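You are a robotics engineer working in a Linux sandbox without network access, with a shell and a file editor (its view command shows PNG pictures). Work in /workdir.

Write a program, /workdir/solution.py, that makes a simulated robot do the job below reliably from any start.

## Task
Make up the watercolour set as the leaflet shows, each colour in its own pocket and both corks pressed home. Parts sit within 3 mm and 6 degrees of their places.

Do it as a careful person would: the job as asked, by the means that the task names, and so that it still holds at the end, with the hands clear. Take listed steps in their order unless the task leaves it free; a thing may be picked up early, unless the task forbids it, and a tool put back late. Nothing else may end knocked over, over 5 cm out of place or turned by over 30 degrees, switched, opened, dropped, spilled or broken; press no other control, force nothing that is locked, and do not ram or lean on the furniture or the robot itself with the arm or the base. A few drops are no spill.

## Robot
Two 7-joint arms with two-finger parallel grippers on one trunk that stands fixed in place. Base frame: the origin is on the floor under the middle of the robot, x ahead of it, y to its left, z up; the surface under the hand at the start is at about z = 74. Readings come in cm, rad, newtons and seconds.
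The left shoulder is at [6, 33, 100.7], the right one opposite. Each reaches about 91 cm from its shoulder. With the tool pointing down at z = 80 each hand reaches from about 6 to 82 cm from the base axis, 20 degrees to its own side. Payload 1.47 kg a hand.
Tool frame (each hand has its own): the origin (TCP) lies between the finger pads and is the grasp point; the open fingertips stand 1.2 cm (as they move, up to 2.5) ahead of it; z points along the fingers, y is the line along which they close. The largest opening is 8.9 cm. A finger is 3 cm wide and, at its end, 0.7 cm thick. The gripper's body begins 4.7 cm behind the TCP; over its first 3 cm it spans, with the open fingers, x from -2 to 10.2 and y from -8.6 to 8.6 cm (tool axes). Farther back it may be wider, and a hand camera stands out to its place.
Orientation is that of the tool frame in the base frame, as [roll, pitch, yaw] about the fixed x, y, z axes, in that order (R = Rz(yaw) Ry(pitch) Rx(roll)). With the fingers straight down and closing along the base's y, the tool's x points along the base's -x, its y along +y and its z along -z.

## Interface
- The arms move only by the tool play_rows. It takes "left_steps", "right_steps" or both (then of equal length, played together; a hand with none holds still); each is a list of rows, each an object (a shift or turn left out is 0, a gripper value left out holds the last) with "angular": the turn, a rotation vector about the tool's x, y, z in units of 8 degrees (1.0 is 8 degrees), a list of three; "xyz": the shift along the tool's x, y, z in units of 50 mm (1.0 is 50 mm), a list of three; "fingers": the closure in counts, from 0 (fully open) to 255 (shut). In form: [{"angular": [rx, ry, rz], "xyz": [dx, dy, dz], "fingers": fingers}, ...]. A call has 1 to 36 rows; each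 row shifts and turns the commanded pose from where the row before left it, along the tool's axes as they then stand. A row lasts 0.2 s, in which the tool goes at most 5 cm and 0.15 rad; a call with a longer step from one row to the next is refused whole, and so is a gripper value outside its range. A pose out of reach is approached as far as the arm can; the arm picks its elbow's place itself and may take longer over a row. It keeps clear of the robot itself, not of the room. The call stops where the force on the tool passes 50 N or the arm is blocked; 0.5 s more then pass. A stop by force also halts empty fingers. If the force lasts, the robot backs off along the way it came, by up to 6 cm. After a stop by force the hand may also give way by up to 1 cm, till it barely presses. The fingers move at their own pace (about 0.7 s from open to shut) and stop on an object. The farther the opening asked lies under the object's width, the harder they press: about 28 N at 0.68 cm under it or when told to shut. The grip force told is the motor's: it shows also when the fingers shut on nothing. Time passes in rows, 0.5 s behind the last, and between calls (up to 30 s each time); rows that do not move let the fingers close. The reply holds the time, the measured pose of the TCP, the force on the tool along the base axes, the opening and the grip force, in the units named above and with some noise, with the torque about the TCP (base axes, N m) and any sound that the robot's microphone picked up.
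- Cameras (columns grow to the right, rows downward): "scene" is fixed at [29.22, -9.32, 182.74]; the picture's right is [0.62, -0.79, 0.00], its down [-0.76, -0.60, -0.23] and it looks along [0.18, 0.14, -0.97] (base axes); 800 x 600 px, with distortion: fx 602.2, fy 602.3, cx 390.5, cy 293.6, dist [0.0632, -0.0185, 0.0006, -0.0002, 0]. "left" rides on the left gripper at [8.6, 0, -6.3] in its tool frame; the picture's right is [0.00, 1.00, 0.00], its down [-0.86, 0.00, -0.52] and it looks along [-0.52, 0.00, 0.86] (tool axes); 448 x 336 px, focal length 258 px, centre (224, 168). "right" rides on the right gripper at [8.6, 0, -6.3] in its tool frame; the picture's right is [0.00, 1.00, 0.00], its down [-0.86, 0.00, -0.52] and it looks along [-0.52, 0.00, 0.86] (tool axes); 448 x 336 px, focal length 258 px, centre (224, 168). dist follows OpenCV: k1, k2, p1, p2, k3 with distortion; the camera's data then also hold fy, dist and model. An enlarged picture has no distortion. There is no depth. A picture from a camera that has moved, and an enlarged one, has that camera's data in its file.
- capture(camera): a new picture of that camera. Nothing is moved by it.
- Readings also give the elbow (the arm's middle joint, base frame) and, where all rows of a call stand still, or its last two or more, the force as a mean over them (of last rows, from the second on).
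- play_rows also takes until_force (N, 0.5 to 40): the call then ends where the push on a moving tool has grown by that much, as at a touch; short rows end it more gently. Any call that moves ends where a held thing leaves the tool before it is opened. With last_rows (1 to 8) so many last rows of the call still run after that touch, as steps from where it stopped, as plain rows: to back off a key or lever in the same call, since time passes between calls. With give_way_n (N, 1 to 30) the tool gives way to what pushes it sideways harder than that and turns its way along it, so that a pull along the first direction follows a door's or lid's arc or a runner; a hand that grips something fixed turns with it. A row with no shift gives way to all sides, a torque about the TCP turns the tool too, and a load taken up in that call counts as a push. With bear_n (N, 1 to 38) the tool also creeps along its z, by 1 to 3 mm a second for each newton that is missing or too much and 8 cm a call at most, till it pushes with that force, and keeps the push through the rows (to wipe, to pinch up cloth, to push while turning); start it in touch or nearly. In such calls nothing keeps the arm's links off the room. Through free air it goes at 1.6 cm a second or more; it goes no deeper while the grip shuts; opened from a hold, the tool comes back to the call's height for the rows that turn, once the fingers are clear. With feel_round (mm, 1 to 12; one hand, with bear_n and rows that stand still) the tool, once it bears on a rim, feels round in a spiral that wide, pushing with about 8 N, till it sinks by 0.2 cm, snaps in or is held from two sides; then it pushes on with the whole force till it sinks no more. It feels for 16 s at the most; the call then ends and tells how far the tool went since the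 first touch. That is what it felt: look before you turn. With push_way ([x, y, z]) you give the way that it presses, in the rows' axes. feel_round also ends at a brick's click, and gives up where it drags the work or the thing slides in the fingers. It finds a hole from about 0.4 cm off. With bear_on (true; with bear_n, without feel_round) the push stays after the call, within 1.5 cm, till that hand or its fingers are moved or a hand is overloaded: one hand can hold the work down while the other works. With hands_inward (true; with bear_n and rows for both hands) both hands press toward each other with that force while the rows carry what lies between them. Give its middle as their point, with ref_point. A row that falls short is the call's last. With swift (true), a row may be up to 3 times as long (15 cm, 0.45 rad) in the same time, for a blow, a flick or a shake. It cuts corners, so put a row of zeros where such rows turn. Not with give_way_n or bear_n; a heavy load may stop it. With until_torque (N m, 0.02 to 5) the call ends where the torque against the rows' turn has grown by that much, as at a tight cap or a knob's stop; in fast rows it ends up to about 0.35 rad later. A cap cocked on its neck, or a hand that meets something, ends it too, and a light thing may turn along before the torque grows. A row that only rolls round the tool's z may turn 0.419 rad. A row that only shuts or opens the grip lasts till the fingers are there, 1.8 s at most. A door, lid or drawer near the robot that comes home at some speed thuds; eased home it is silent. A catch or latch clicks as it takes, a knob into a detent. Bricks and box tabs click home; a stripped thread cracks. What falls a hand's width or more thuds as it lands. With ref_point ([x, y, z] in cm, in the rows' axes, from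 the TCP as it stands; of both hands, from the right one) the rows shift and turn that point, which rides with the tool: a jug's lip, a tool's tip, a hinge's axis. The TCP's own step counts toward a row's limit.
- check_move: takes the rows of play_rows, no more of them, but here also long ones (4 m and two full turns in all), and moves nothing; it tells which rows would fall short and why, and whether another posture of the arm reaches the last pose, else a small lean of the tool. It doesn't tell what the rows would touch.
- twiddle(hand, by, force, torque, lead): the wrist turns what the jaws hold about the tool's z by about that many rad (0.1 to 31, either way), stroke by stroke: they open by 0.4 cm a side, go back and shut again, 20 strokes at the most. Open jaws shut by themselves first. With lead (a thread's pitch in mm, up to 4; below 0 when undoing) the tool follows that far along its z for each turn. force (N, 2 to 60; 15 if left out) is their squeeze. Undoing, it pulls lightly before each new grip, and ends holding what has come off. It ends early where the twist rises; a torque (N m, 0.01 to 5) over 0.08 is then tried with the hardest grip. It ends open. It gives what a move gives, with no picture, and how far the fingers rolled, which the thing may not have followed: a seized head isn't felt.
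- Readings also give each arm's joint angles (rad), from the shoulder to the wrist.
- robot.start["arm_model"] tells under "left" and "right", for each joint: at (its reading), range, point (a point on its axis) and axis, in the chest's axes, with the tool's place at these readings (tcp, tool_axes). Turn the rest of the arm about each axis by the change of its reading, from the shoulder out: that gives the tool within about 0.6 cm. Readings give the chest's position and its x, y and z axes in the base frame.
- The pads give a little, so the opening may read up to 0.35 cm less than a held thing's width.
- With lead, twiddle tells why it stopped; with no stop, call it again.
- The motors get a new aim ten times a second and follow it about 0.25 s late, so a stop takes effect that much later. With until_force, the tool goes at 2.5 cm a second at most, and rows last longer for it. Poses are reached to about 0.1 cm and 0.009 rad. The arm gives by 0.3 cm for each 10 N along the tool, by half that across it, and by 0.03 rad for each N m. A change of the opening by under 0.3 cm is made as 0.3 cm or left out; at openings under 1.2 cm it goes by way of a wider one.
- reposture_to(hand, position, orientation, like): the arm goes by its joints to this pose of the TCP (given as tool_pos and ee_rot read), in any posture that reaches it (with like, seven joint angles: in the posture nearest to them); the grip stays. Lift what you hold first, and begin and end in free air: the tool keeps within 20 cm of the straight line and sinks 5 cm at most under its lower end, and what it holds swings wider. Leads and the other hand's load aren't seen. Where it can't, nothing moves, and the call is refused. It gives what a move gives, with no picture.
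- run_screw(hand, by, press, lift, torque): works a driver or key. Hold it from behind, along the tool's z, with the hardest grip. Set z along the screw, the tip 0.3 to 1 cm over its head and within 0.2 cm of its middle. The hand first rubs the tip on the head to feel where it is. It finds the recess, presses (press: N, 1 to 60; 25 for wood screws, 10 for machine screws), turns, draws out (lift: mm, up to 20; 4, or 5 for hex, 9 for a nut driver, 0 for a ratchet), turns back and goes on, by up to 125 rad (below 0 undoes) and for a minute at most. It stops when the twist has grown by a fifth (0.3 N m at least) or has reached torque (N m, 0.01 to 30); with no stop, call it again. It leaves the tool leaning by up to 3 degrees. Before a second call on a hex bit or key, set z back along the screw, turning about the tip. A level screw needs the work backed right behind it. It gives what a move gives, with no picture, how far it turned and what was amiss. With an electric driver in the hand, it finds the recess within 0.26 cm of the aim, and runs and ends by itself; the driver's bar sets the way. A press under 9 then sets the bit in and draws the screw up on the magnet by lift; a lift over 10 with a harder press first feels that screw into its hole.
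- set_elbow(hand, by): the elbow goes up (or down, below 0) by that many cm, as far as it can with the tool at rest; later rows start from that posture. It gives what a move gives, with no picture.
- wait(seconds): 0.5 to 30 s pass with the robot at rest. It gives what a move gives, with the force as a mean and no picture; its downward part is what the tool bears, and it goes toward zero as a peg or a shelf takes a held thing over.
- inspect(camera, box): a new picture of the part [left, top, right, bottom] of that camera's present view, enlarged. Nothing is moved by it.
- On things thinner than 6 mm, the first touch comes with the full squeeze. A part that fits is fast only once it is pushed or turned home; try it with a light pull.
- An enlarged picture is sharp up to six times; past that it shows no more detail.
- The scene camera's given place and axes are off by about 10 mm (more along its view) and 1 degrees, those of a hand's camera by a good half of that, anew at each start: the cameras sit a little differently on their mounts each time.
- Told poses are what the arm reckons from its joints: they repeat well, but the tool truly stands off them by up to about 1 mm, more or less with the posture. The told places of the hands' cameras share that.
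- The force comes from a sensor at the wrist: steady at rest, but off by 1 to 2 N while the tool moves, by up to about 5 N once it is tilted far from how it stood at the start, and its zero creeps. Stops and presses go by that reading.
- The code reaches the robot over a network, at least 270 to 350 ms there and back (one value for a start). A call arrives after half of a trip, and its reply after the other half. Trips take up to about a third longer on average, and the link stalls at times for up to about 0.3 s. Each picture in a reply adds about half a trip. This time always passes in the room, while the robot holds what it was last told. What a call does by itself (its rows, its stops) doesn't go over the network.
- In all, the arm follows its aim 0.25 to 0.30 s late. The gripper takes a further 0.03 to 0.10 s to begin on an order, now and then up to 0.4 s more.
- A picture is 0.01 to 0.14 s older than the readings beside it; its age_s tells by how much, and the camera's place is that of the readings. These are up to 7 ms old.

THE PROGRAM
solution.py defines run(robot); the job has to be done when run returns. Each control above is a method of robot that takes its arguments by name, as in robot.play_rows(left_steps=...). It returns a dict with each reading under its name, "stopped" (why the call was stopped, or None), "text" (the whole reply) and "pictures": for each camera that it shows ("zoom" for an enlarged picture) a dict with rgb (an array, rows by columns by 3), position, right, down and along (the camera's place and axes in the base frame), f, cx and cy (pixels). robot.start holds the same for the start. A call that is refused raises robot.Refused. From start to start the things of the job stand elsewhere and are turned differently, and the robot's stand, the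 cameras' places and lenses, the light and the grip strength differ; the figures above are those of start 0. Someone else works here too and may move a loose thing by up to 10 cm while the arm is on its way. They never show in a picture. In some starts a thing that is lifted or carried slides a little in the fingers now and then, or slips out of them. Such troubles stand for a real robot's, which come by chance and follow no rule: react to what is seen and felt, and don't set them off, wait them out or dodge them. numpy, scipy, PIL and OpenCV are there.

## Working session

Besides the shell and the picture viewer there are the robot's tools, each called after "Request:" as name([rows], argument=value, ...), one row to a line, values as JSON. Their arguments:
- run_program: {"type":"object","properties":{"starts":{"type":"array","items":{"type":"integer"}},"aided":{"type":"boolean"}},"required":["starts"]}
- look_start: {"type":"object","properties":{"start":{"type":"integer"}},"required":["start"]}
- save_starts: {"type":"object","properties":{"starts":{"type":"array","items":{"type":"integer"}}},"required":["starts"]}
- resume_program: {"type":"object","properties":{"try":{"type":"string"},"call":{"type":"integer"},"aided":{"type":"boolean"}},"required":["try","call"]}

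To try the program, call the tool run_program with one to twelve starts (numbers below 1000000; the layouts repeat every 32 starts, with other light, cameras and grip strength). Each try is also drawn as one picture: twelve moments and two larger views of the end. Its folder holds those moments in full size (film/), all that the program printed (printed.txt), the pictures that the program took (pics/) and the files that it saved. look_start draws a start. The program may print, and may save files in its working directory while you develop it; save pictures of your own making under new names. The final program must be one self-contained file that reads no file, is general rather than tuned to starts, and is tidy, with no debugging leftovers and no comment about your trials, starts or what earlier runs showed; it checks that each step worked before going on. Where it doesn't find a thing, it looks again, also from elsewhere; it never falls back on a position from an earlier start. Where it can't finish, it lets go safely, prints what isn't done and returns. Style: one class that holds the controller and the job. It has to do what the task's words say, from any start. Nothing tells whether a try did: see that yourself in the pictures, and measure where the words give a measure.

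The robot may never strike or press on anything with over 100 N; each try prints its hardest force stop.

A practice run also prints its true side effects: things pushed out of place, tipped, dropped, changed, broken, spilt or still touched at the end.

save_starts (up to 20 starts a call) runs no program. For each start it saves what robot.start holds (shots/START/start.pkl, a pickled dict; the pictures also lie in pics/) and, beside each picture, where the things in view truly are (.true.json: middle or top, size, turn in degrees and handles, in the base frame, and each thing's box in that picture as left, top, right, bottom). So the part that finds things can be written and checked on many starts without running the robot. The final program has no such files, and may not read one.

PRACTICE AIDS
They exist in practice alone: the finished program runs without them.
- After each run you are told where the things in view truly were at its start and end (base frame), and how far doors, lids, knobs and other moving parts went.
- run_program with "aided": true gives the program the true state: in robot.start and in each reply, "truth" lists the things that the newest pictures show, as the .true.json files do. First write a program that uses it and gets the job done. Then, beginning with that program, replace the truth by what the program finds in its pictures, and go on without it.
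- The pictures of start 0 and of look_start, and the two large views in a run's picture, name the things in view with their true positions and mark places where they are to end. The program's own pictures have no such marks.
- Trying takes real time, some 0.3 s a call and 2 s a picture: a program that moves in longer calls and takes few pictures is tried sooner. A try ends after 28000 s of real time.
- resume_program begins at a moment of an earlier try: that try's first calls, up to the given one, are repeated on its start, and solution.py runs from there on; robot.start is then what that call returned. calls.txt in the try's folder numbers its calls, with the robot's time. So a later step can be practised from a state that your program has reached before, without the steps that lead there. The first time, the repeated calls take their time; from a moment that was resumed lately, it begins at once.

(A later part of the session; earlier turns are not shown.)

```bash
cd /workdir && cat runs/014_start0/out.txt runs/014_start2/out.txt | grep -E " fit | examine | DROP|set_down| take " | sed -E 's/^\[([0-9]+) [0-9]+s\] +/\1 /; s/ z\[[^]]*\]//g' | awk '/ fit /{f=$0; next} / examine /{sub(/.* T\[/,"T[",$0); print f, $0; next} {print substr($0,1,40)}' | sed -E 's/  +/ /g' | cut -c1-130 | grep -v "take" | tail -n +8
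```

```text
113 fit yellow pan 0.48 [ 56.46 -17.41 75.38] [ 0.16 -0.13 -0.98] T[40.8, -31.8, 78.9] y159.0 t0
123 fit yellow pan 0.36 [32.35 -5.48 75.54] [ 0.17 0.42 -0.89] T[40.8, -31.8, 78.9] y159.0 t0
132 fit yellow pan 0.48 [ 50.28 -17.41 78. ] [-0.99 -0.13 0. ] T[40.8, -31.8, 78.9] y159.0 t0
138 fit yellow pan 0.61 [ 40.74 -31.57 75.38] [-0.93 0.36 -0.06] T[40.8, -31.8, 78.9] y159.0 t0
147 set_down yellow pan <40.30 -31.97 74
156 fit yellow pan 0.74 [ 43.38 -36.1 75.3 ] [ 0.66 -0.75 -0. ] T[43.4, -36.2, 75.3] y-32.0 t90
165 set_down yellow pan <42.56 -36.43 77
174 fit yellow pan 0.74 [ 45.69 -36.37 74.9 ] [-0. 0. -1.] T[45.6, -36.4, 74.9] y-24.0 t180
183 set_down yellow pan <44.32 -36.42 76
192 fit yellow pan 0.71 [ 44.33 -36.56 75.3 ] [ 1. -0.03 0. ] T[44.3, -36.6, 75.3] y178.0 t90
201 set_down yellow pan <44.12 -36.38 75
209 fit yellow pan 0.72 [ 43.78 -36.14 74.9 ] [ 0. -0. 1.] T[43.8, -36.2, 74.9] y169.0 t0
222 set_down yellow pan <40.45 -25.99 74
235 set_down yellow pan <39.01 -19.98 74
248 set_down yellow pan <38.99 -19.95 74
261 set_down yellow pan <38.98 -19.92 74
274 set_down yellow pan <39.07 -20.05 74
287 set_down yellow pan <39.00 -20.01 74
298 DROP orange pan True [ 55.08 -17.94 
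311 fit orange pan 0.61 [ 58.71 -24.62 75.8 ] [ 0.75 -0.66 0. ] T[58.8, -24.7, 75.8] y-130.0 t90
320 set_down orange pan <44.23 -33.12 75
327 fit orange pan 0.73 [ 45.12 -33.5 75.8 ] [ 0.88 -0.47 0. ] T[45.1, -33.6, 75.8] y-115.0 t90
336 set_down orange pan <44.16 -33.06 75
345 fit orange pan 0.74 [ 44.03 -33.09 74.9 ] [0. 0. 1.] T[44.0, -33.2, 74.9] y-115.0 t0
370 DROP red pan True [ 50.66 -17.77 82
382 fit red pan 0.84 [ 49.31 -20.35 77.48] [0. 0. 1.] T[49.3, -20.4, 77.5] y-139.0 t0
391 set_down red pan <45.15 -33.62 74.05
398 fit red pan 0.88 [ 45.18 -33.58 74.9 ] [0. 0. 1.] T[45.1, -33.6, 74.9] y156.0 t0
423 DROP pink pan True [ 58.11 -16.46 8
436 fit pink pan 0.59 [66.25 -4.01 74.9 ] [ 0. 0. -1.] T[66.2, -4.0, 74.9] y73.0 t180
448 fit pink pan 0.61 [66.22 -4.03 74.9 ] [-0. -0. -1.] T[66.2, -4.0, 74.9] y73.0 t180
462 fit pink pan 0.61 [66.24 -4.02 74.9 ] [-0. -0. -1.] T[66.2, -4.0, 74.9] y73.0 t180
476 fit pink pan 0.61 [66.2 -3.99 74.9 ] [ 0. 0. -1.] T[66.2, -4.0, 74.9] y73.0 t180
490 fit pink pan 0.58 [66.21 -4.02 74.9 ] [-0. -0. -1.] T[66.2, -4.0, 74.9] y73.0 t180
504 fit pink pan 0.61 [66.26 -3.96 74.9 ] [ 0. 0. -1.] T[66.2, -4.0, 74.9] y73.0 t180
518 fit pink pan 0.58 [66.26 -4.01 74.9 ] [ 0. 0. -1.] T[66.2, -4.0, 74.9] y73.0 t180
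532 fit pink pan 0.60 [66.21 -4. 74.9 ] [ 0. 0. -1.] T[66.2, -4.0, 74.9] y73.0 t180
546 fit pink pan 0.59 [66.23 -4. 74.9 ] [ 0. 0. -1.] T[66.2, -4.0, 74.9] y73.0 t180
560 fit pink pan 0.61 [66.2 -3.95 74.9 ] [ 0. 0. -1.] T[66.2, -4.0, 74.9] y73.0 t180
574 fit pink pan 0.61 [66.28 -3.99 74.9 ] [ 0. 0. -1.] T[66.2, -4.0, 74.9] y73.0 t180
588 fit pink pan 0.60 [66.23 -4. 74.9 ] [-0. -0. -1.] T[66.2, -4.0, 74.9] y73.0 t180
597 set_down pink pan <45.19 -33.57 75.6
607 fit pink pan 0.76 [ 44.53 -33.32 75.3 ] [-0.92 0.39 -0. ] T[44.5, -33.3, 75.3] y156.0 t90
659 DROP black pan False [58. 11.2 82
668 fit black pan 0.84 [60.13 10.34 75.3 ] [-0.64 0.77 0. ] T[60.3, 10.4, 75.3] y111.0 t90
677 set_down black pan <52.31 23.58 74.4
687 fit black pan 0.70 [52.19 23.63 74.9 ] [ 0. -0. 1.] T[52.2, 23.6, 74.9] y169.0 t0
709 DROP teal jar True [44.7 -3.98 83.8
723 fit teal jar 0.69 [45.47 -6.96 78.5 ] [0. 0. 1.] T[45.6, -7.0, 78.6] y127.0 t0
735 set_down teal jar <45.56 -33.61 76.7
745 fit teal jar 0.69 [ 51.83 -36.6 76. ] [ 0. 0. -1.] T[51.7, -36.6, 76.0] y58.0 t180
757 fit teal jar 0.71 [ 51.73 -36.53 76. ] [ 0. -0. -1.] T[51.7, -36.6, 76.0] y58.0 t180
766 set_down teal jar <43.72 -36.66 78.3
775 fit teal jar 0.77 [ 41.77 -37.49 75.9 ] [-0.99 0.16 0. ] T[41.7, -37.6, 75.9] y82.0 t90
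788 fit teal jar 0.72 [ 41.67 -37.54 75.9 ] [-0.99 0.13 0. ] T[41.7, -37.6, 75.9] y82.0 t90
797 set_down teal jar <42.58 -36.68 74.6
809 fit teal jar 0.72 [ 42.76 -36.73 76. ] [0. 0. 1.] T[42.7, -36.7, 76.0] y71.0 t0
875 fit grey jar 0.09 [64.95 20.87 76. ] [ 0. -0. -1.] T[39.3, -29.9, 75.9] y-99.0 t90
883 fit grey jar 0.12 [65.07 40.29 76. ] [ 0. -0. -1.] T[39.3, -29.9, 75.9] y-99.0 t90
891 fit grey jar 0.08 [65.16 41.5 76. ] [ 0. 0. -1.] T[39.3, -29.9, 75.9] y-99.0 t90
899 fit grey jar 0.12 [64.98 24.07 76. ] [ 0. -0. -1.] T[39.3, -29.9, 75.9] y-99.0 t90
907 fit grey jar 0.11 [64.95 32.62 76. ] [ 0. -0. -1.] T[39.3, -29.9, 75.9] y-99.0 t90
924 fit grey jar 0.16 [ 85. -19.32 75.9 ] [ 1. -0. 0.] T[39.3, -29.9, 75.9] y-99.0 t90
932 fit grey jar 0.29 [ 50.44 -21.89 78.76] [ 0.18 -0.89 -0.42] T[39.3, -29.9, 75.9] y-99.0 t90
945 fit grey jar 0.20 [51.19 9.66 80.48] [-1. 0. 0.] T[39.3, -29.9, 75.9] y-99.0 t90
953 fit grey jar 0.10 [81.12 15.6 75.9 ] [ 0.99 -0.16 0. ] T[39.3, -29.9, 75.9] y-99.0 t90
961 fit grey jar 0.30 [26.39 6.73 75.84] [-0.01 0.22 -0.97] T[39.3, -29.9, 75.9] y-99.0 t90
974 DROP first cork False [65.72 -7.93 8
986 fit first cork 0.76 [66.85 -5.42 75.05] [0. 0. 1.] T[36.6, -9.6, 75.0] y64.0 t0
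1013 DROP dish True [ 56.38 -16.21 83.3
1025 fit dish 0.94 [ 56.49 -16.14 77.65] [ 0. -0. -1.] T[56.4, -16.2, 77.5] y171.0 t0
1046 fit dish 0.47 [50.42 36.39 76.6 ] [-1. 0. 0.] T[56.4, -16.2, 77.5] y171.0 t0
1052 fit dish 0.33 [26.88 8.77 76.6 ] [-0.58 0.81 0. ] T[56.4, -16.2, 77.5] y171.0 t0
1058 fit dish 0.39 [50.38 28.15 75.4 ] [-1. 0.01 -0.07] T[56.4, -16.2, 77.5] y171.0 t0
1066 fit dish 0.30 [55.15 6.84 75.96] [ 0.93 0.33 -0.16] T[56.4, -16.2, 77.5] y171.0 t0
1073 fit dish 0.35 [48.27 25.72 76.12] [ 0.99 -0.03 0.11] T[56.4, -16.2, 77.5] y171.0 t0
1083 fit dish 0.29 [48.75 25.82 76.12] [ 0.99 0.04 -0.13] T[56.4, -16.2, 77.5] y171.0 t0
1089 fit dish 0.39 [50.27 36.68 75.44] [-1. -0. -0.06] T[56.4, -16.2, 77.5] y171.0 t0
1098 DROP brush True [43.13 -2.92 89.9 
1109 fit brush 0.67 [ 38.15 -10.97 74.6 ] [-0.39 -0.92 0. ] T[38.2, -10.9, 74.6] y157.0 t90
52 DROP yellow pan False [56.35 19.28 79
64 fit yellow pan 0.71 [56.22 19.25 74.9 ] [ 0. -0. 1.] T[56.4, 19.3, 74.9] y-53.0 t0
77 set_down yellow pan <54.05 17.57 73.9
90 set_down yellow pan <53.97 17.40 74.0
103 set_down yellow pan <54.12 17.47 74.
116 set_down yellow pan <54.04 17.44 74.
129 set_down yellow pan <53.98 17.39 74.
142 set_down yellow pan <54.06 17.51 73.
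155 set_down yellow pan <54.02 17.51 74.
168 set_down yellow pan <54.01 17.43 74.
181 set_down yellow pan <54.06 17.38 74.
194 set_down yellow pan <54.02 17.47 73.
207 set_down yellow pan <54.06 17.46 74.
220 set_down yellow pan <54.06 17.40 74.
```

```bash
cd /workdir && sed -n '/DROP yellow/,$p' runs/014_start2/out.txt | head -32 | cut -c1-220; echo; awk -F'[][ ]' '$2>=607 && $2<=660' runs/014_start0/out.txt | grep -v "stands\|spots" | cut -c1-250;  awk -F'[][ ]' '$2>=723 && $2<=737 || $2>=1025 && $2<=1036 || $2>=1109' runs/014_start0/out.txt | grep -v "stands\|spots" | cut -c1-250
```

```text
[52 124s] DROP yellow pan False [56.35 19.28 79.53  0.64  0.1 ]
[53 126s] holding LOST 3.35
[56 131s]   spots ((0.62 [56.26 19.24 74.9 ]) (0.61 [65.01  2.49 78.4 ]) (0.60 [65.01  8.99 78.4 ]) (0.56 [68.26  2.24 77.5 ]))
[64 159s]     fit yellow pan 0.71 [56.22 19.25 74.9 ] [ 0. -0.  1.]
[64 159s]   examine yellow pan [56.26 19.24 74.9 ] ([56.22 19.25 74.9 ] [ 0. -0.  1.]) T[56.4, 19.3, 74.9] y-53.0 t0 z[74.0, 75.8]
[64 159s] retrieve yellow pan True 29.42
[64 159s] plan yellow pan {cost:0.35 hand:left grasp:{turn:0.00 tilt:0.10 height:0.95 ahead:0.21 width:3.60} play:1.40 heading:-0.92 put_heading:0.07 goal:None}
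[66 165s]   observe (yellow pan <56.32 19.15 74.00 y126.5 t0.0> T[56.4, 19.3, 74.9] y-53.0 t0 z[74.0, 75.8]) (orange pan <63.69 17.96 74.00 y113.1 t0.0> T[63.8, 18.1, 74.9] y-67.0 t0 z[74.0, 75.8])
[70 173s]   take yellow pan True 3.60
[70 173s] pick yellow pan True 3.60 (yellow pan <-0.32 0.00 3.50 y-180.0 t6.0>)
[71 174s]   travel FAILED left [69.05  1.66 82.62  0.07  0.1 ] [61.71 11.69 82.61 -0.51  0.11] (0.51 1.34 -1.00 0.46 -2.14 -1.44 2.76)
[72 176s]   travel FAILED left [69.05  1.66 82.62  0.07  0.1 ] [61.72 11.57 82.64 -0.5   0.11] (0.53 1.36 -1.13 0.48 -2.01 -1.46 2.74)
[73 177s]   travel FAILED left [69.05  1.66 82.62  0.07  0.1 ] [61.75 11.51 82.68 -0.49  0.11] (0.54 1.38 -1.23 0.48 -1.92 -1.49 2.74)
[77 188s]     set_down yellow pan <54.05 17.57 73.97 y161.7 t0.2> T[54.1, 17.6, 74.9] y-18.0 t0 z[74.0, 75.8]
[77 188s]   put_aside yellow pan
[77 188s] insert yellow pan False T[54.1, 17.6, 74.9] y-18.0 t0 z[74.0, 75.8]
[77 188s] plan yellow pan {cost:0.22 hand:left grasp:{turn:0.00 tilt:0.10 height:0.95 ahead:0.21 width:3.60} play:1.40 heading:-0.32 put_heading:0.07 goal:None}
[79 190s]   observe (yellow pan <54.06 17.53 74.00 y161.5 t0.0> T[54.1, 17.6, 74.9] y-18.0 t0 z[74.0, 75.8]) (pink pan <46.53 21.25 74.00 y9.5 t0.0> T[46.5, 21.3, 74.9] y9.0 t0 z[74.0, 75.8])
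[83 198s]   take yellow pan True 3.60
[83 198s] pick yellow pan True 3.60 (yellow pan <-0.32 0.00 3.50 y-180.0 t6.0>)
[84 200s]   travel FAILED left [69.05  1.66 82.62  0.07  0.1 ] [60.92 10.16 82.57 -0.14  0.11] (0.64 1.46 -1.61 0.57 -1.58 -1.58 3.06)
[85 201s]   travel FAILED left [69.05  1.66 82.62  0.07  0.1 ] [60.91 10.15 82.62 -0.14  0.11] (0.66 1.46 -1.61 0.62 -1.59 -1.57 3.04)
[86 203s]   travel FAILED left [69.05  1.66 82.62  0.07  0.1 ] [61.01 10.02 82.65 -0.14  0.11] (0.63 1.46 -1.61 0.55 -1.59 -1.57 3.08)
[90 214s]     set_down yellow pan <53.97 17.40 74.03 y162.5 t0.1> T[54.0, 17.4, 74.9] y-18.0 t0 z[74.0, 75.8]
[90 214s]   put_aside yellow pan
[90 214s] insert yellow pan False T[54.0, 17.4, 74.9] y-18.0 t0 z[74.0, 75.8]
[90 214s] plan yellow pan {cost:0.22 hand:left grasp:{turn:0.00 tilt:0.10 height:0.95 ahead:0.21 width:3.60} play:1.40 heading:-0.31 put_heading:0.07 goal:None}
[92 215s]   observe (yellow pan <54.04 17.33 74.00 y162.3 t0.0> T[54.0, 17.4, 74.9] y-18.0 t0 z[74.0, 75.8]) (pink pan <46.52 21.23 74.00 y8.4 t0.0> T[46.5, 21.3, 74.9] y9.0 t0 z[74.0, 75.8])
[96 223s]   take yellow pan True 3.60
[96 223s] pick yellow pan True 3.60 (yellow pan <-0.32 0.00 3.50 y-180.0 t6.0>)
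[97 225s]   travel FAILED left [69.05  1.66 82.62  0.07  0.1 ] [60.92 10.13 82.6  -0.13  0.11] (0.65 1.47 -1.62 0.60 -1.58 -1.58 3.06)
[98 226s]   travel FAILED left [69.05  1.66 82.62  0.07  0.1 ] [60.94 10.08 82.61 -0.13  0.11] (0.65 1.47 -1.62 0.60 -1.58 -1.58 3.06)

[607 1707s]     fit pink pan 0.76 [ 44.53 -33.32  75.3 ] [-0.92  0.39 -0.  ]
[607 1707s]   examine pink pan [ 44.44 -33.19  75.3 ] ([ 44.53 -33.32  75.3 ] [-0.92  0.39 -0.  ]) T[44.5, -33.3, 75.3] y156.0 t90 z[74.0, 76.6]
[607 1707s]   turn plan {cost:3.98 hand:right stance:[ 43.28 -32.8   77.17  -0.4    0.89] upright:-0.68 inside:<-0.03 0.00 2.93 y0.0 t39.0> width:3.60 play:2.00 goal:[ 45.8  -33.85  77.12  -0.41  -0.37]}
[608 1712s]   travel FAILED right [ 43.28 -32.8   82.17  -0.4    0.89] [ 38.03 -39.51  91.51   0.7    1.13] (-2.79 1.68 1.40 2.93 -0.97 0.74 -0.89)
[608 1712s] retrieve pink pan True 308.21
[608 1712s] plan purple pan {cost:0.02 hand:right grasp:{turn:1.57 tilt:0.00 height:0.95 ahead:0.00 width:2.60} play:1.40 heading:0.82 put_heading:0.17 goal:None}
[609 1714s]   travel FAILED right [37.42 21.49 82.44  0.82  0.  ] [ 38.06 -39.38  91.52   0.7    1.14] (-2.79 1.68 1.40 2.93 -0.98 0.74 -0.89)
[609 1714s] pick purple pan False 3.99 None
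[609 1714s] plan purple pan {cost:0.02 hand:right grasp:{turn:1.57 tilt:0.00 height:0.95 ahead:0.00 width:2.60} play:1.40 heading:0.82 put_heading:0.17 goal:None}
[610 1716s]   travel FAILED right [37.42 21.49 82.44  0.82  0.  ] [ 38.06 -39.39  91.53   0.7    1.14] (-2.79 1.68 1.40 2.93 -0.98 0.74 -0.89)
[610 1716s] pick purple pan False 3.99 None
[610 1716s] plan purple pan {cost:0.02 hand:right grasp:{turn:1.57 tilt:0.00 height:0.95 ahead:0.00 width:2.60} play:1.40 heading:0.82 put_heading:0.17 goal:None}
[611 1717s]   travel FAILED right [37.42 21.49 82.44  0.82  0.  ] [ 38.06 -39.39  91.53   0.7    1.14] (-2.79 1.68 1.40 2.93 -0.98 0.74 -0.89)
[611 1717s] pick purple pan False 3.99 None
[611 1717s] plan purple pan {cost:0.02 hand:right grasp:{turn:1.57 tilt:0.00 height:0.95 ahead:0.00 width:2.60} play:1.40 heading:0.82 put_heading:0.17 goal:None}
[612 1718s]   travel FAILED right [37.42 21.49 82.44  0.82  0.  ] [ 38.06 -39.39  91.53   0.7    1.14] (-2.79 1.68 1.40 2.93 -0.98 0.74 -0.89)
[612 1718s] pick purple pan False 3.99 None
[612 1718s] plan purple pan {cost:0.02 hand:right grasp:{turn:1.57 tilt:0.00 height:0.95 ahead:0.00 width:2.60} play:1.40 heading:0.82 put_heading:0.17 goal:None}
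[613 1720s]   travel FAILED right [37.42 21.49 82.44  0.82  0.  ] [ 38.06 -39.39  91.53   0.7    1.14] (-2.79 1.68 1.40 2.93 -0.98 0.74 -0.89)
[613 1720s] pick purple pan False 3.99 None
[613 1720s] plan purple pan {cost:0.02 hand:right grasp:{turn:1.57 tilt:0.00 height:0.95 ahead:0.00 width:2.60} play:1.40 heading:0.82 put_heading:0.17 goal:None}
[614 1721s]   travel FAILED right [37.42 21.49 82.44  0.82  0.  ] [ 38.06 -39.39  91.53   0.7    1.14] (-2.79 1.68 1.40 2.93 -0.98 0.74 -0.89)
[614 1721s] pick purple pan False 3.99 None
[614 1721s] plan purple pan {cost:0.02 hand:right grasp:{turn:1.57 tilt:0.00 height:0.95 ahead:0.00 width:2.60} play:1.40 heading:0.82 put_heading:0.17 goal:None}
[615 1722s]   travel FAILED right [37.42 21.49 82.44  0.82  0.  ] [ 38.05 -39.25  91.52   0.7    1.13] (-2.78 1.67 1.41 2.93 -0.98 0.74 -0.88)
[615 1722s] pick purple pan False 3.99 None
[615 1722s] plan purple pan {cost:0.02 hand:right grasp:{turn:1.57 tilt:0.00 height:0.95 ahead:0.00 width:2.60} play:1.40 heading:0.82 put_heading:0.17 goal:None}
[616 1724s]   travel FAILED right [37.42 21.49 82.44  0.82  0.  ] [ 37.99 -39.12  91.52   0.7    1.13] (-2.79 1.71 1.40 2.93 -1.01 0.76 -0.86)
[616 1724s] pick purple pan False 3.99 None
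[616 1724s] plan purple pan {cost:0.02 hand:right grasp:{turn:1.57 tilt:0.00 height:0.95 ahead:0.00 width:2.60} play:1.40 heading:0.82 put_heading:0.17 goal:None}
[617 1725s]   travel FAILED right [37.42 21.49 82.44  0.82  0.  ] [ 37.99 -39.13  91.52   0.7    1.13] (-2.79 1.71 1.40 2.93 -1.01 0.76 -0.86)
[617 1725s] pick purple pan False 3.99 None
[617 1725s] plan purple pan {cost:0.02 hand:right grasp:{turn:1.57 tilt:0.00 height:0.95 ahead:0.00 width:2.60} play:1.40 heading:0.82 put_heading:0.17 goal:None}
[618 1727s]   travel FAILED right [37.42 21.49 82.44  0.82  0.  ] [ 37.99 -39.13  91.53   0.7    1.13] (-2.79 1.71 1.40 2.93 -1.01 0.76 -0.86)
[618 1727s] pick purple pan False 3.99 None
[618 1727s] plan purple pan {cost:0.02 hand:right grasp:{turn:1.57 tilt:0.00 height:0.95 ahead:0.00 width:2.60} play:1.40 heading:0.82 put_heading:0.17 goal:None}
[619 1728s]   travel FAILED right [37.42 21.49 82.44  0.82  0.  ] [ 38.03 -38.98  91.56   0.7    1.13] (-2.79 1.73 1.39 2.93 -1.03 0.78 -0.84)
[619 1728s] pick purple pan False 3.99 None
[619 1728s] plan purple pan {cost:0.02 hand:right grasp:{turn:1.57 tilt:0.00 height:0.95 ahead:0.00 width:2.60} play:1.40 heading:0.82 put_heading:0.17 goal:None}
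[620 1729s]   travel FAILED right [37.42 21.49 82.44  0.82  0.  ] [ 38.03 -38.99  91.55   0.7    1.13] (-2.79 1.73 1.39 2.93 -1.03 0.78 -0.84)
[620 1729s] pick purple pan False 3.99 None
[620 1729s] plan purple pan {cost:0.02 hand:right grasp:{turn:1.57 tilt:0.00 height:0.95 ahead:0.00 width:2.60} play:1.40 heading:0.82 put_heading:0.17 goal:None}
[621 1731s]   travel FAILED right [37.42 21.49 82.44  0.82  0.  ] [ 38.03 -38.99  91.55   0.7    1.13] (-2.79 1.73 1.39 2.93 -1.03 0.78 -0.84)
[621 1731s] pick purple pan False 3.99 None
[621 1731s] plan purple pan {cost:0.02 hand:right grasp:{turn:1.57 tilt:0.00 height:0.95 ahead:0.00 width:2.60} play:1.40 heading:0.82 put_heading:0.17 goal:None}
[622 1732s]   travel FAILED right [37.42 21.49 82.44  0.82  0.  ] [ 38.03 -38.99  91.55   0.7    1.13] (-2.79 1.73 1.39 2.93 -1.03 0.78 -0.84)
[622 1732s] pick purple pan False 3.99 None
[622 1732s] plan blue pan {cost:0.17 hand:right grasp:{turn:1.57 tilt:0.00 height:0.95 ahead:0.00 width:2.60} play:1.40 heading:0.11 put_heading:0.17 goal:None}
[623 1734s]   travel FAILED right [35.61  0.28 82.44  0.11  0.  ] [ 38.04 -39.    91.56   0.7    1.13] (-2.80 1.75 1.38 2.93 -1.06 0.80 -0.83)
[623 1734s] pick blue pan False 3.99 None
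[623 1734s] plan blue pan {cost:0.17 hand:right grasp:{turn:1.57 tilt:0.00 height:0.95 ahead:0.00 width:2.60} play:1.40 heading:0.11 put_heading:0.17 goal:None}
[624 1735s]   travel FAILED right [35.61  0.28 82.44  0.11  0.  ] [ 38.03 -38.99  91.55   0.7    1.13] (-2.80 1.75 1.38 2.93 -1.06 0.80 -0.83)
[624 1735s] pick blue pan False 3.99 None
[624 1735s] plan blue pan {cost:0.17 hand:right grasp:{turn:1.57 tilt:0.00 height:0.95 ahead:0.00 width:2.60} play:1.40 heading:0.11 put_heading:0.17 goal:None}
[625 1736s]   travel FAILED right [35.61  0.28 82.44  0.11  0.  ] [ 38.03 -38.99  91.55   0.7    1.13] (-2.80 1.75 1.38 2.93 -1.06 0.80 -0.83)
[625 1736s] pick blue pan False 3.99 None
[625 1736s] plan blue pan {cost:0.17 hand:right grasp:{turn:1.57 tilt:0.00 height:0.95 ahead:0.00 width:2.60} play:1.40 heading:0.11 put_heading:0.17 goal:None}
[626 1738s]   travel FAILED right [35.61  0.28 82.44  0.11  0.  ] [ 38.03 -38.99  91.55   0.7    1.13] (-2.80 1.75 1.38 2.93 -1.06 0.80 -0.83)
[626 1738s] pick blue pan False 3.99 None
[626 1738s] plan blue pan {cost:0.17 hand:right grasp:{turn:1.57 tilt:0.00 height:0.95 ahead:0.00 width:2.60} play:1.40 heading:0.11 put_heading:0.17 goal:None}
[627 1739s]   travel FAILED right [35.61  0.28 82.44  0.11  0.  ] [ 38.03 -38.99  91.55   0.7    1.13] (-2.80 1.75 1.38 2.93 -1.06 0.80 -0.83)
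[627 1739s] pick blue pan False 3.99 None
[627 1739s] plan blue pan {cost:0.17 hand:right grasp:{turn:1.57 tilt:0.00 height:0.95 ahead:0.00 width:2.60} play:1.40 heading:0.11 put_heading:0.17 goal:None}
[628 1741s]   travel FAILED right [35.61  0.28 82.44  0.11  0.  ] [ 38.03 -38.99  91.55   0.7    1.13] (-2.80 1.75 1.38 2.93 -1.06 0.80 -0.83)
[628 1741s] pick blue pan False 3.99 None
[628 1741s] plan blue pan {cost:0.17 hand:right grasp:{turn:1.57 tilt:0.00 height:0.95 ahead:0.00 width:2.60} play:1.40 heading:0.11 put_heading:0.17 goal:None}
[629 1742s]   travel FAILED right [35.61  0.28 82.44  0.11  0.  ] [ 38.03 -38.99  91.55   0.7    1.13] (-2.80 1.75 1.38 2.93 -1.06 0.80 -0.83)
[629 1742s] pick blue pan False 3.99 None
[629 1742s] plan blue pan {cost:0.17 hand:right grasp:{turn:1.57 tilt:0.00 height:0.95 ahead:0.00 width:2.60} play:1.40 heading:0.11 put_heading:0.17 goal:None}
[630 1744s]   travel FAILED right [35.61  0.28 82.44  0.11  0.  ] [ 38.03 -38.99  91.55   0.7    1.13] (-2.80 1.75 1.38 2.93 -1.06 0.80 -0.83)
[630 1744s] pick blue pan False 3.99 None
[630 1744s] plan blue pan {cost:0.17 hand:right grasp:{turn:1.57 tilt:0.00 height:0.95 ahead:0.00 width:2.60} play:1.40 heading:0.11 put_heading:0.17 goal:None}
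[631 1745s]   travel FAILED right [35.61  0.28 82.44  0.11  0.  ] [ 38.03 -38.99  91.55   0.7    1.13] (-2.80 1.75 1.38 2.93 -1.06 0.80 -0.83)
[631 1745s] pick blue pan False 3.99 None
[631 1745s] plan blue pan {cost:0.17 hand:right grasp:{turn:1.57 tilt:0.00 height:0.95 ahead:0.00 width:2.60} play:1.40 heading:0.11 put_heading:0.17 goal:None}
[632 1746s]   travel FAILED right [35.61  0.28 82.44  0.11  0.  ] [ 38.03 -38.99  91.55   0.7    1.13] (-2.80 1.75 1.38 2.93 -1.06 0.80 -0.83)
[632 1746s] pick blue pan False 3.99 None
[632 1746s] plan blue pan {cost:0.17 hand:right grasp:{turn:1.57 tilt:0.00 height:0.95 ahead:0.00 width:2.60} play:1.40 heading:0.11 put_heading:0.17 goal:None}
[633 1748s]   travel FAILED right [35.61  0.28 82.44  0.11  0.  ] [ 38.03 -38.99  91.55   0.7    1.13] (-2.80 1.75 1.38 2.93 -1.06 0.80 -0.83)
[633 1748s] pick blue pan False 3.99 None
[633 1748s] plan blue pan {cost:0.17 hand:right grasp:{turn:1.57 tilt:0.00 height:0.95 ahead:0.00 width:2.60} play:1.40 heading:0.11 put_heading:0.17 goal:None}
[634 1749s]   travel FAILED right [35.61  0.28 82.44  0.11  0.  ] [ 38.03 -38.99  91.55   0.7    1.13] (-2.80 1.75 1.38 2.93 -1.06 0.80 -0.83)
[634 1749s] pick blue pan False 3.99 None
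[634 1749s] plan blue pan {cost:0.17 hand:right grasp:{turn:1.57 tilt:0.00 height:0.95 ahead:0.00 width:2.60} play:1.40 heading:0.11 put_heading:0.17 goal:None}
[635 1751s]   travel FAILED right [35.61  0.28 82.44  0.11  0.  ] [ 38.03 -38.99  91.55   0.7    1.13] (-2.80 1.75 1.38 2.93 -1.06 0.80 -0.83)
[635 1751s] pick blue pan False 3.99 None
[635 1751s] plan blue pan {cost:0.17 hand:right grasp:{turn:1.57 tilt:0.00 height:0.95 ahead:0.00 width:2.60} play:1.40 heading:0.11 put_heading:0.17 goal:None}
[636 1752s]   travel FAILED right [35.61  0.28 82.44  0.11  0.  ] [ 38.03 -38.99  91.55   0.7    1.13] (-2.80 1.75 1.38 2.93 -1.06 0.80 -0.83)
[636 1752s] pick blue pan False 3.99 None
[636 1752s] plan green pan {cost:0.22 hand:right grasp:{turn:1.57 tilt:0.10 height:0.95 ahead:0.21 width:2.60} play:1.40 heading:0.30 put_heading:0.17 goal:None}
[637 1754s]   travel FAILED right [57.06 15.43 82.58  0.3   0.1 ] [ 38.03 -38.99  91.55   0.7    1.13] (-2.80 1.75 1.38 2.93 -1.06 0.80 -0.83)
[637 1754s] pick green pan False 3.99 None
[637 1754s] plan green pan {cost:0.22 hand:right grasp:{turn:1.57 tilt:0.10 height:0.95 ahead:0.21 width:2.60} play:1.40 heading:0.30 put_heading:0.17 goal:None}
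[638 1755s]   travel FAILED right [57.06 15.43 82.58  0.3   0.1 ] [ 38.03 -38.99  91.55   0.7    1.13] (-2.80 1.75 1.38 2.93 -1.06 0.80 -0.83)
[638 1755s] pick green pan False 3.99 None
[638 1755s] plan green pan {cost:0.22 hand:right grasp:{turn:1.57 tilt:0.10 height:0.95 ahead:0.21 width:2.60} play:1.40 heading:0.30 put_heading:0.17 goal:None}
[639 1756s]   travel FAILED right [57.06 15.43 82.58  0.3   0.1 ] [ 38.03 -38.99  91.55   0.7    1.13] (-2.80 1.75 1.38 2.93 -1.06 0.80 -0.83)
[639 1756s] pick green pan False 3.99 None
[639 1756s] plan green pan {cost:0.22 hand:right grasp:{turn:1.57 tilt:0.10 height:0.95 ahead:0.21 width:2.60} play:1.40 heading:0.30 put_heading:0.17 goal:None}
[640 1758s]   travel FAILED right [57.06 15.43 82.58  0.3   0.1 ] [ 38.03 -38.99  91.55   0.7    1.13] (-2.80 1.75 1.38 2.93 -1.06 0.80 -0.83)
[640 1758s] pick green pan False 3.99 None
[640 1758s] plan green pan {cost:0.22 hand:right grasp:{turn:1.57 tilt:0.10 height:0.95 ahead:0.21 width:2.60} play:1.40 heading:0.30 put_heading:0.17 goal:None}
[641 1759s]   travel FAILED right [57.06 15.43 82.58  0.3   0.1 ] [ 38.03 -38.99  91.55   0.7    1.13] (-2.80 1.75 1.38 2.93 -1.06 0.80 -0.83)
[641 1759s] pick green pan False 3.99 None
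[641 1759s] plan green pan {cost:0.22 hand:right grasp:{turn:1.57 tilt:0.10 height:0.95 ahead:0.21 width:2.60} play:1.40 heading:0.30 put_heading:0.17 goal:None}
[642 1761s]   travel FAILED right [57.06 15.43 82.58  0.3   0.1 ] [ 38.03 -38.99  91.55   0.7    1.13] (-2.80 1.75 1.38 2.93 -1.06 0.80 -0.83)
[642 1761s] pick green pan False 3.99 None
[642 1761s] plan green pan {cost:0.22 hand:right grasp:{turn:1.57 tilt:0.10 height:0.95 ahead:0.21 width:2.60} play:1.40 heading:0.30 put_heading:0.17 goal:None}
[643 1762s]   travel FAILED right [57.06 15.43 82.58  0.3   0.1 ] [ 38.03 -38.99  91.55   0.7    1.13] (-2.80 1.75 1.38 2.93 -1.06 0.80 -0.83)
[643 1762s] pick green pan False 3.99 None
[643 1762s] plan green pan {cost:0.22 hand:right grasp:{turn:1.57 tilt:0.10 height:0.95 ahead:0.21 width:2.60} play:1.40 heading:0.30 put_heading:0.17 goal:None}
[644 1763s]   travel FAILED right [57.06 15.43 82.58  0.3   0.1 ] [ 38.03 -38.99  91.55   0.7    1.13] (-2.80 1.75 1.38 2.93 -1.06 0.80 -0.83)
[644 1763s] pick green pan False 3.99 None
[644 1763s] plan green pan {cost:0.22 hand:right grasp:{turn:1.57 tilt:0.10 height:0.95 ahead:0.21 width:2.60} play:1.40 heading:0.30 put_heading:0.17 goal:None}
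[645 1765s]   travel FAILED right [57.06 15.43 82.58  0.3   0.1 ] [ 38.03 -38.99  91.55   0.7    1.13] (-2.80 1.75 1.38 2.93 -1.06 0.80 -0.83)
[645 1765s] pick green pan False 3.99 None
[645 1765s] plan green pan {cost:0.22 hand:right grasp:{turn:1.57 tilt:0.10 height:0.95 ahead:0.21 width:2.60} play:1.40 heading:0.30 put_heading:0.17 goal:None}
[646 1766s]   travel FAILED right [57.06 15.43 82.58  0.3   0.1 ] [ 38.03 -38.99  91.55   0.7    1.13] (-2.80 1.75 1.38 2.93 -1.06 0.80 -0.83)
[646 1766s] pick green pan False 3.99 None
[646 1766s] plan green pan {cost:0.22 hand:right grasp:{turn:1.57 tilt:0.10 height:0.95 ahead:0.21 width:2.60} play:1.40 heading:0.30 put_heading:0.17 goal:None}
[647 1768s]   travel FAILED right [57.06 15.43 82.58  0.3   0.1 ] [ 38.03 -38.99  91.55   0.7    1.13] (-2.80 1.75 1.38 2.93 -1.06 0.80 -0.83)
[647 1768s] pick green pan False 3.99 None
[647 1768s] plan green pan {cost:0.22 hand:right grasp:{turn:1.57 tilt:0.10 height:0.95 ahead:0.21 width:2.60} play:1.40 heading:0.30 put_heading:0.17 goal:None}
[648 1769s]   travel FAILED right [57.06 15.43 82.58  0.3   0.1 ] [ 38.03 -38.98  91.55   0.7    1.12] (-2.80 1.75 1.38 2.93 -1.06 0.80 -0.83)
[648 1769s] pick green pan False 3.99 None
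[648 1769s] plan green pan {cost:0.22 hand:right grasp:{turn:1.57 tilt:0.10 height:0.95 ahead:0.21 width:2.60} play:1.40 heading:0.30 put_heading:0.17 goal:None}
[649 1770s]   travel FAILED right [57.06 15.43 82.58  0.3   0.1 ] [ 38.1  -38.9   91.55   0.7    1.12] (-2.79 1.75 1.39 2.93 -1.06 0.80 -0.81)
[649 1770s] pick green pan False 3.99 None
[649 1770s] plan green pan {cost:0.22 hand:right grasp:{turn:1.57 tilt:0.10 height:0.95 ahead:0.21 width:2.60} play:1.40 heading:0.30 put_heading:0.17 goal:None}
[650 1772s]   travel FAILED right [57.06 15.43 82.58  0.3   0.1 ] [ 38.12 -38.75  91.58   0.7    1.12] (-2.79 1.78 1.38 2.93 -1.10 0.83 -0.79)
[650 1772s] pick green pan False 3.99 None
[650 1772s] plan black pan {cost:4.58 hand:left grasp:{turn:0.00 tilt:0.21 height:0.95 ahead:0.42 width:3.60} play:1.40 heading:1.37 put_heading:-1.40 goal:None}
[653 1781s]   observe (black pan <63.53 34.45 74.00 y79.6 t0.0> T[63.6, 34.4, 74.9] y-101.0 t0 z[74.0, 75.8])
[657 1790s]   take black pan True 3.60
[657 1790s] pick black pan True 3.60 (black pan <-0.67 0.00 3.57 y0.0 t12.0>)
[659 1797s] DROP black pan False [58.   11.2  82.85 -1.03  1.43]
[660 1798s] holding LOST 4.39
[723 1957s]     fit teal jar 0.69 [45.47 -6.96 78.5 ] [0. 0. 1.]
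[723 1957s]   examine teal jar [45.43 -7.   78.6 ] ([45.47 -6.96 78.5 ] [0. 0. 1.]) T[45.6, -7.0, 78.6] y127.0 t0 z[76.6, 80.6]
[723 1957s]   turn plan {cost:2.60 hand:right stance:[44.86 -7.31 80.47  0.52  0.05] upright:0.05 inside:<0.50 0.00 4.01 y-0.0 t3.0> width:3.80 play:2.00 goal:[ 44.88 -33.45  77.97  -0.41   0.05]}
[726 1976s]   get_ready left (-1.83 0.47 1.82 1.75 -0.46 1.52 0.04)
[731 1988s]   take teal jar True 3.76
[735 1996s]   set_down teal jar <45.56 -33.61 76.76 y-24.0 t0.4> T[51.7, -36.6, 76.0] y58.0 t180 z[74.0, 78.0]
[735 1996s] retrieve teal jar True 348.54
[1025 2740s]     fit dish 0.94 [ 56.49 -16.14  77.65] [ 0. -0. -1.]
[1025 2740s]   examine dish [ 56.53 -16.14  77.55] ([ 56.49 -16.14  77.65] [ 0. -0. -1.]) T[56.4, -16.2, 77.5] y171.0 t0 z[76.6, 78.5]
[1025 2740s]   turn plan {cost:20.72 hand:right stance:[ 56.82 -15.95  79.73   0.52  -0.47] upright:2.67 inside:<0.17 0.00 1.18 y180.0 t27.0> width:5.20 play:2.00 goal:[ 41.79 -32.75  77.29  -0.41   0.99]}
[1026 2749s]   travel FAILED right [ 56.82 -15.95  84.73   0.52  -0.47] [ 56.04 -14.91  91.44   1.35  -0.19] (0.53 1.16 -0.60 0.48 -2.77 -1.66 2.05)
[1026 2749s] retrieve dish True 461.87
[1027 2751s]   travel FAILED right [ 57.88 -15.68  98.47   0.32   0.31] [ 55.8  -14.91  92.66   1.35  -0.19] (0.53 1.13 -0.60 0.50 -2.78 -1.66 2.04)
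[1028 2752s]   travel FAILED right [ 56.99 -14.76  98.47   1.22   0.31] [ 55.65 -15.05  93.51   1.35  -0.19] (0.53 1.12 -0.60 0.51 -2.78 -1.67 2.04)
[1029 2753s]   travel FAILED right [ 57.72 -16.95  98.47  -0.58   0.31] [ 55.65 -15.05  93.49   1.35  -0.19] (0.53 1.12 -0.60 0.51 -2.78 -1.67 2.04)
[1030 2754s]   travel FAILED right [ 71.45 -45.27  98.47  -0.19   0.31] [ 55.65 -15.05  93.49   1.35  -0.19] (0.53 1.12 -0.60 0.51 -2.78 -1.67 2.04)
[1031 2755s]   travel FAILED right [ 46.41 -45.43  98.47  -0.3    0.31] [ 55.65 -15.05  93.49   1.35  -0.19] (0.53 1.12 -0.60 0.51 -2.78 -1.67 2.04)
[1032 2756s]   travel FAILED right [ 71.42 -14.6   98.47   0.27   0.31] [ 55.65 -15.04  93.49   1.35  -0.19] (0.53 1.12 -0.60 0.51 -2.78 -1.67 2.04)
[1033 2758s]   travel FAILED right [ 46.34 -14.38  98.47   0.43   0.31] [ 55.65 -15.04  93.49   1.35  -0.19] (0.53 1.12 -0.60 0.51 -2.78 -1.67 2.04)
[1034 2759s]   travel FAILED right [ 50. -48. 108.   0.   0.] [ 55.64 -15.09  93.64   1.35  -0.19] (0.53 1.11 -0.59 0.51 -2.79 -1.67 2.04)
[1036 2766s]   get_ready right (-1.84 0.47 1.82 1.75 -0.45 1.52 0.03)
[1109 2983s]     travel FAILED right [ 30.26 -16.29  81.4    0.6    1.15] [ 32.99 -14.38  91.51   0.6    0.83] (-2.37 0.80 2.49 3.06 -1.85 0.09 1.32)
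[1109 2983s]     fit brush 0.67 [ 38.15 -10.97  74.6 ] [-0.39 -0.92  0.  ]
[1109 2983s]   examine brush [ 38.3  -10.75  74.6 ] ([ 38.15 -10.97  74.6 ] [-0.39 -0.92  0.  ]) T[38.2, -10.9, 74.6] y157.0 t90 z[73.7, 75.5]
[1109 2983s]   turn plan None
[1109 2983s] retrieve brush False 494.35
[1110 2987s] travel FAILED right [ 50. -48. 108.   0.   0.] [ 33.06 -14.43  95.64   0.6    0.83] (-2.73 0.69 3.07 2.78 -2.57 -0.28 2.39)
[1112 2992s] get_ready right (-1.84 0.47 1.82 1.75 -0.46 1.52 0.03)
[1112 2992s] cpu 494.40
```

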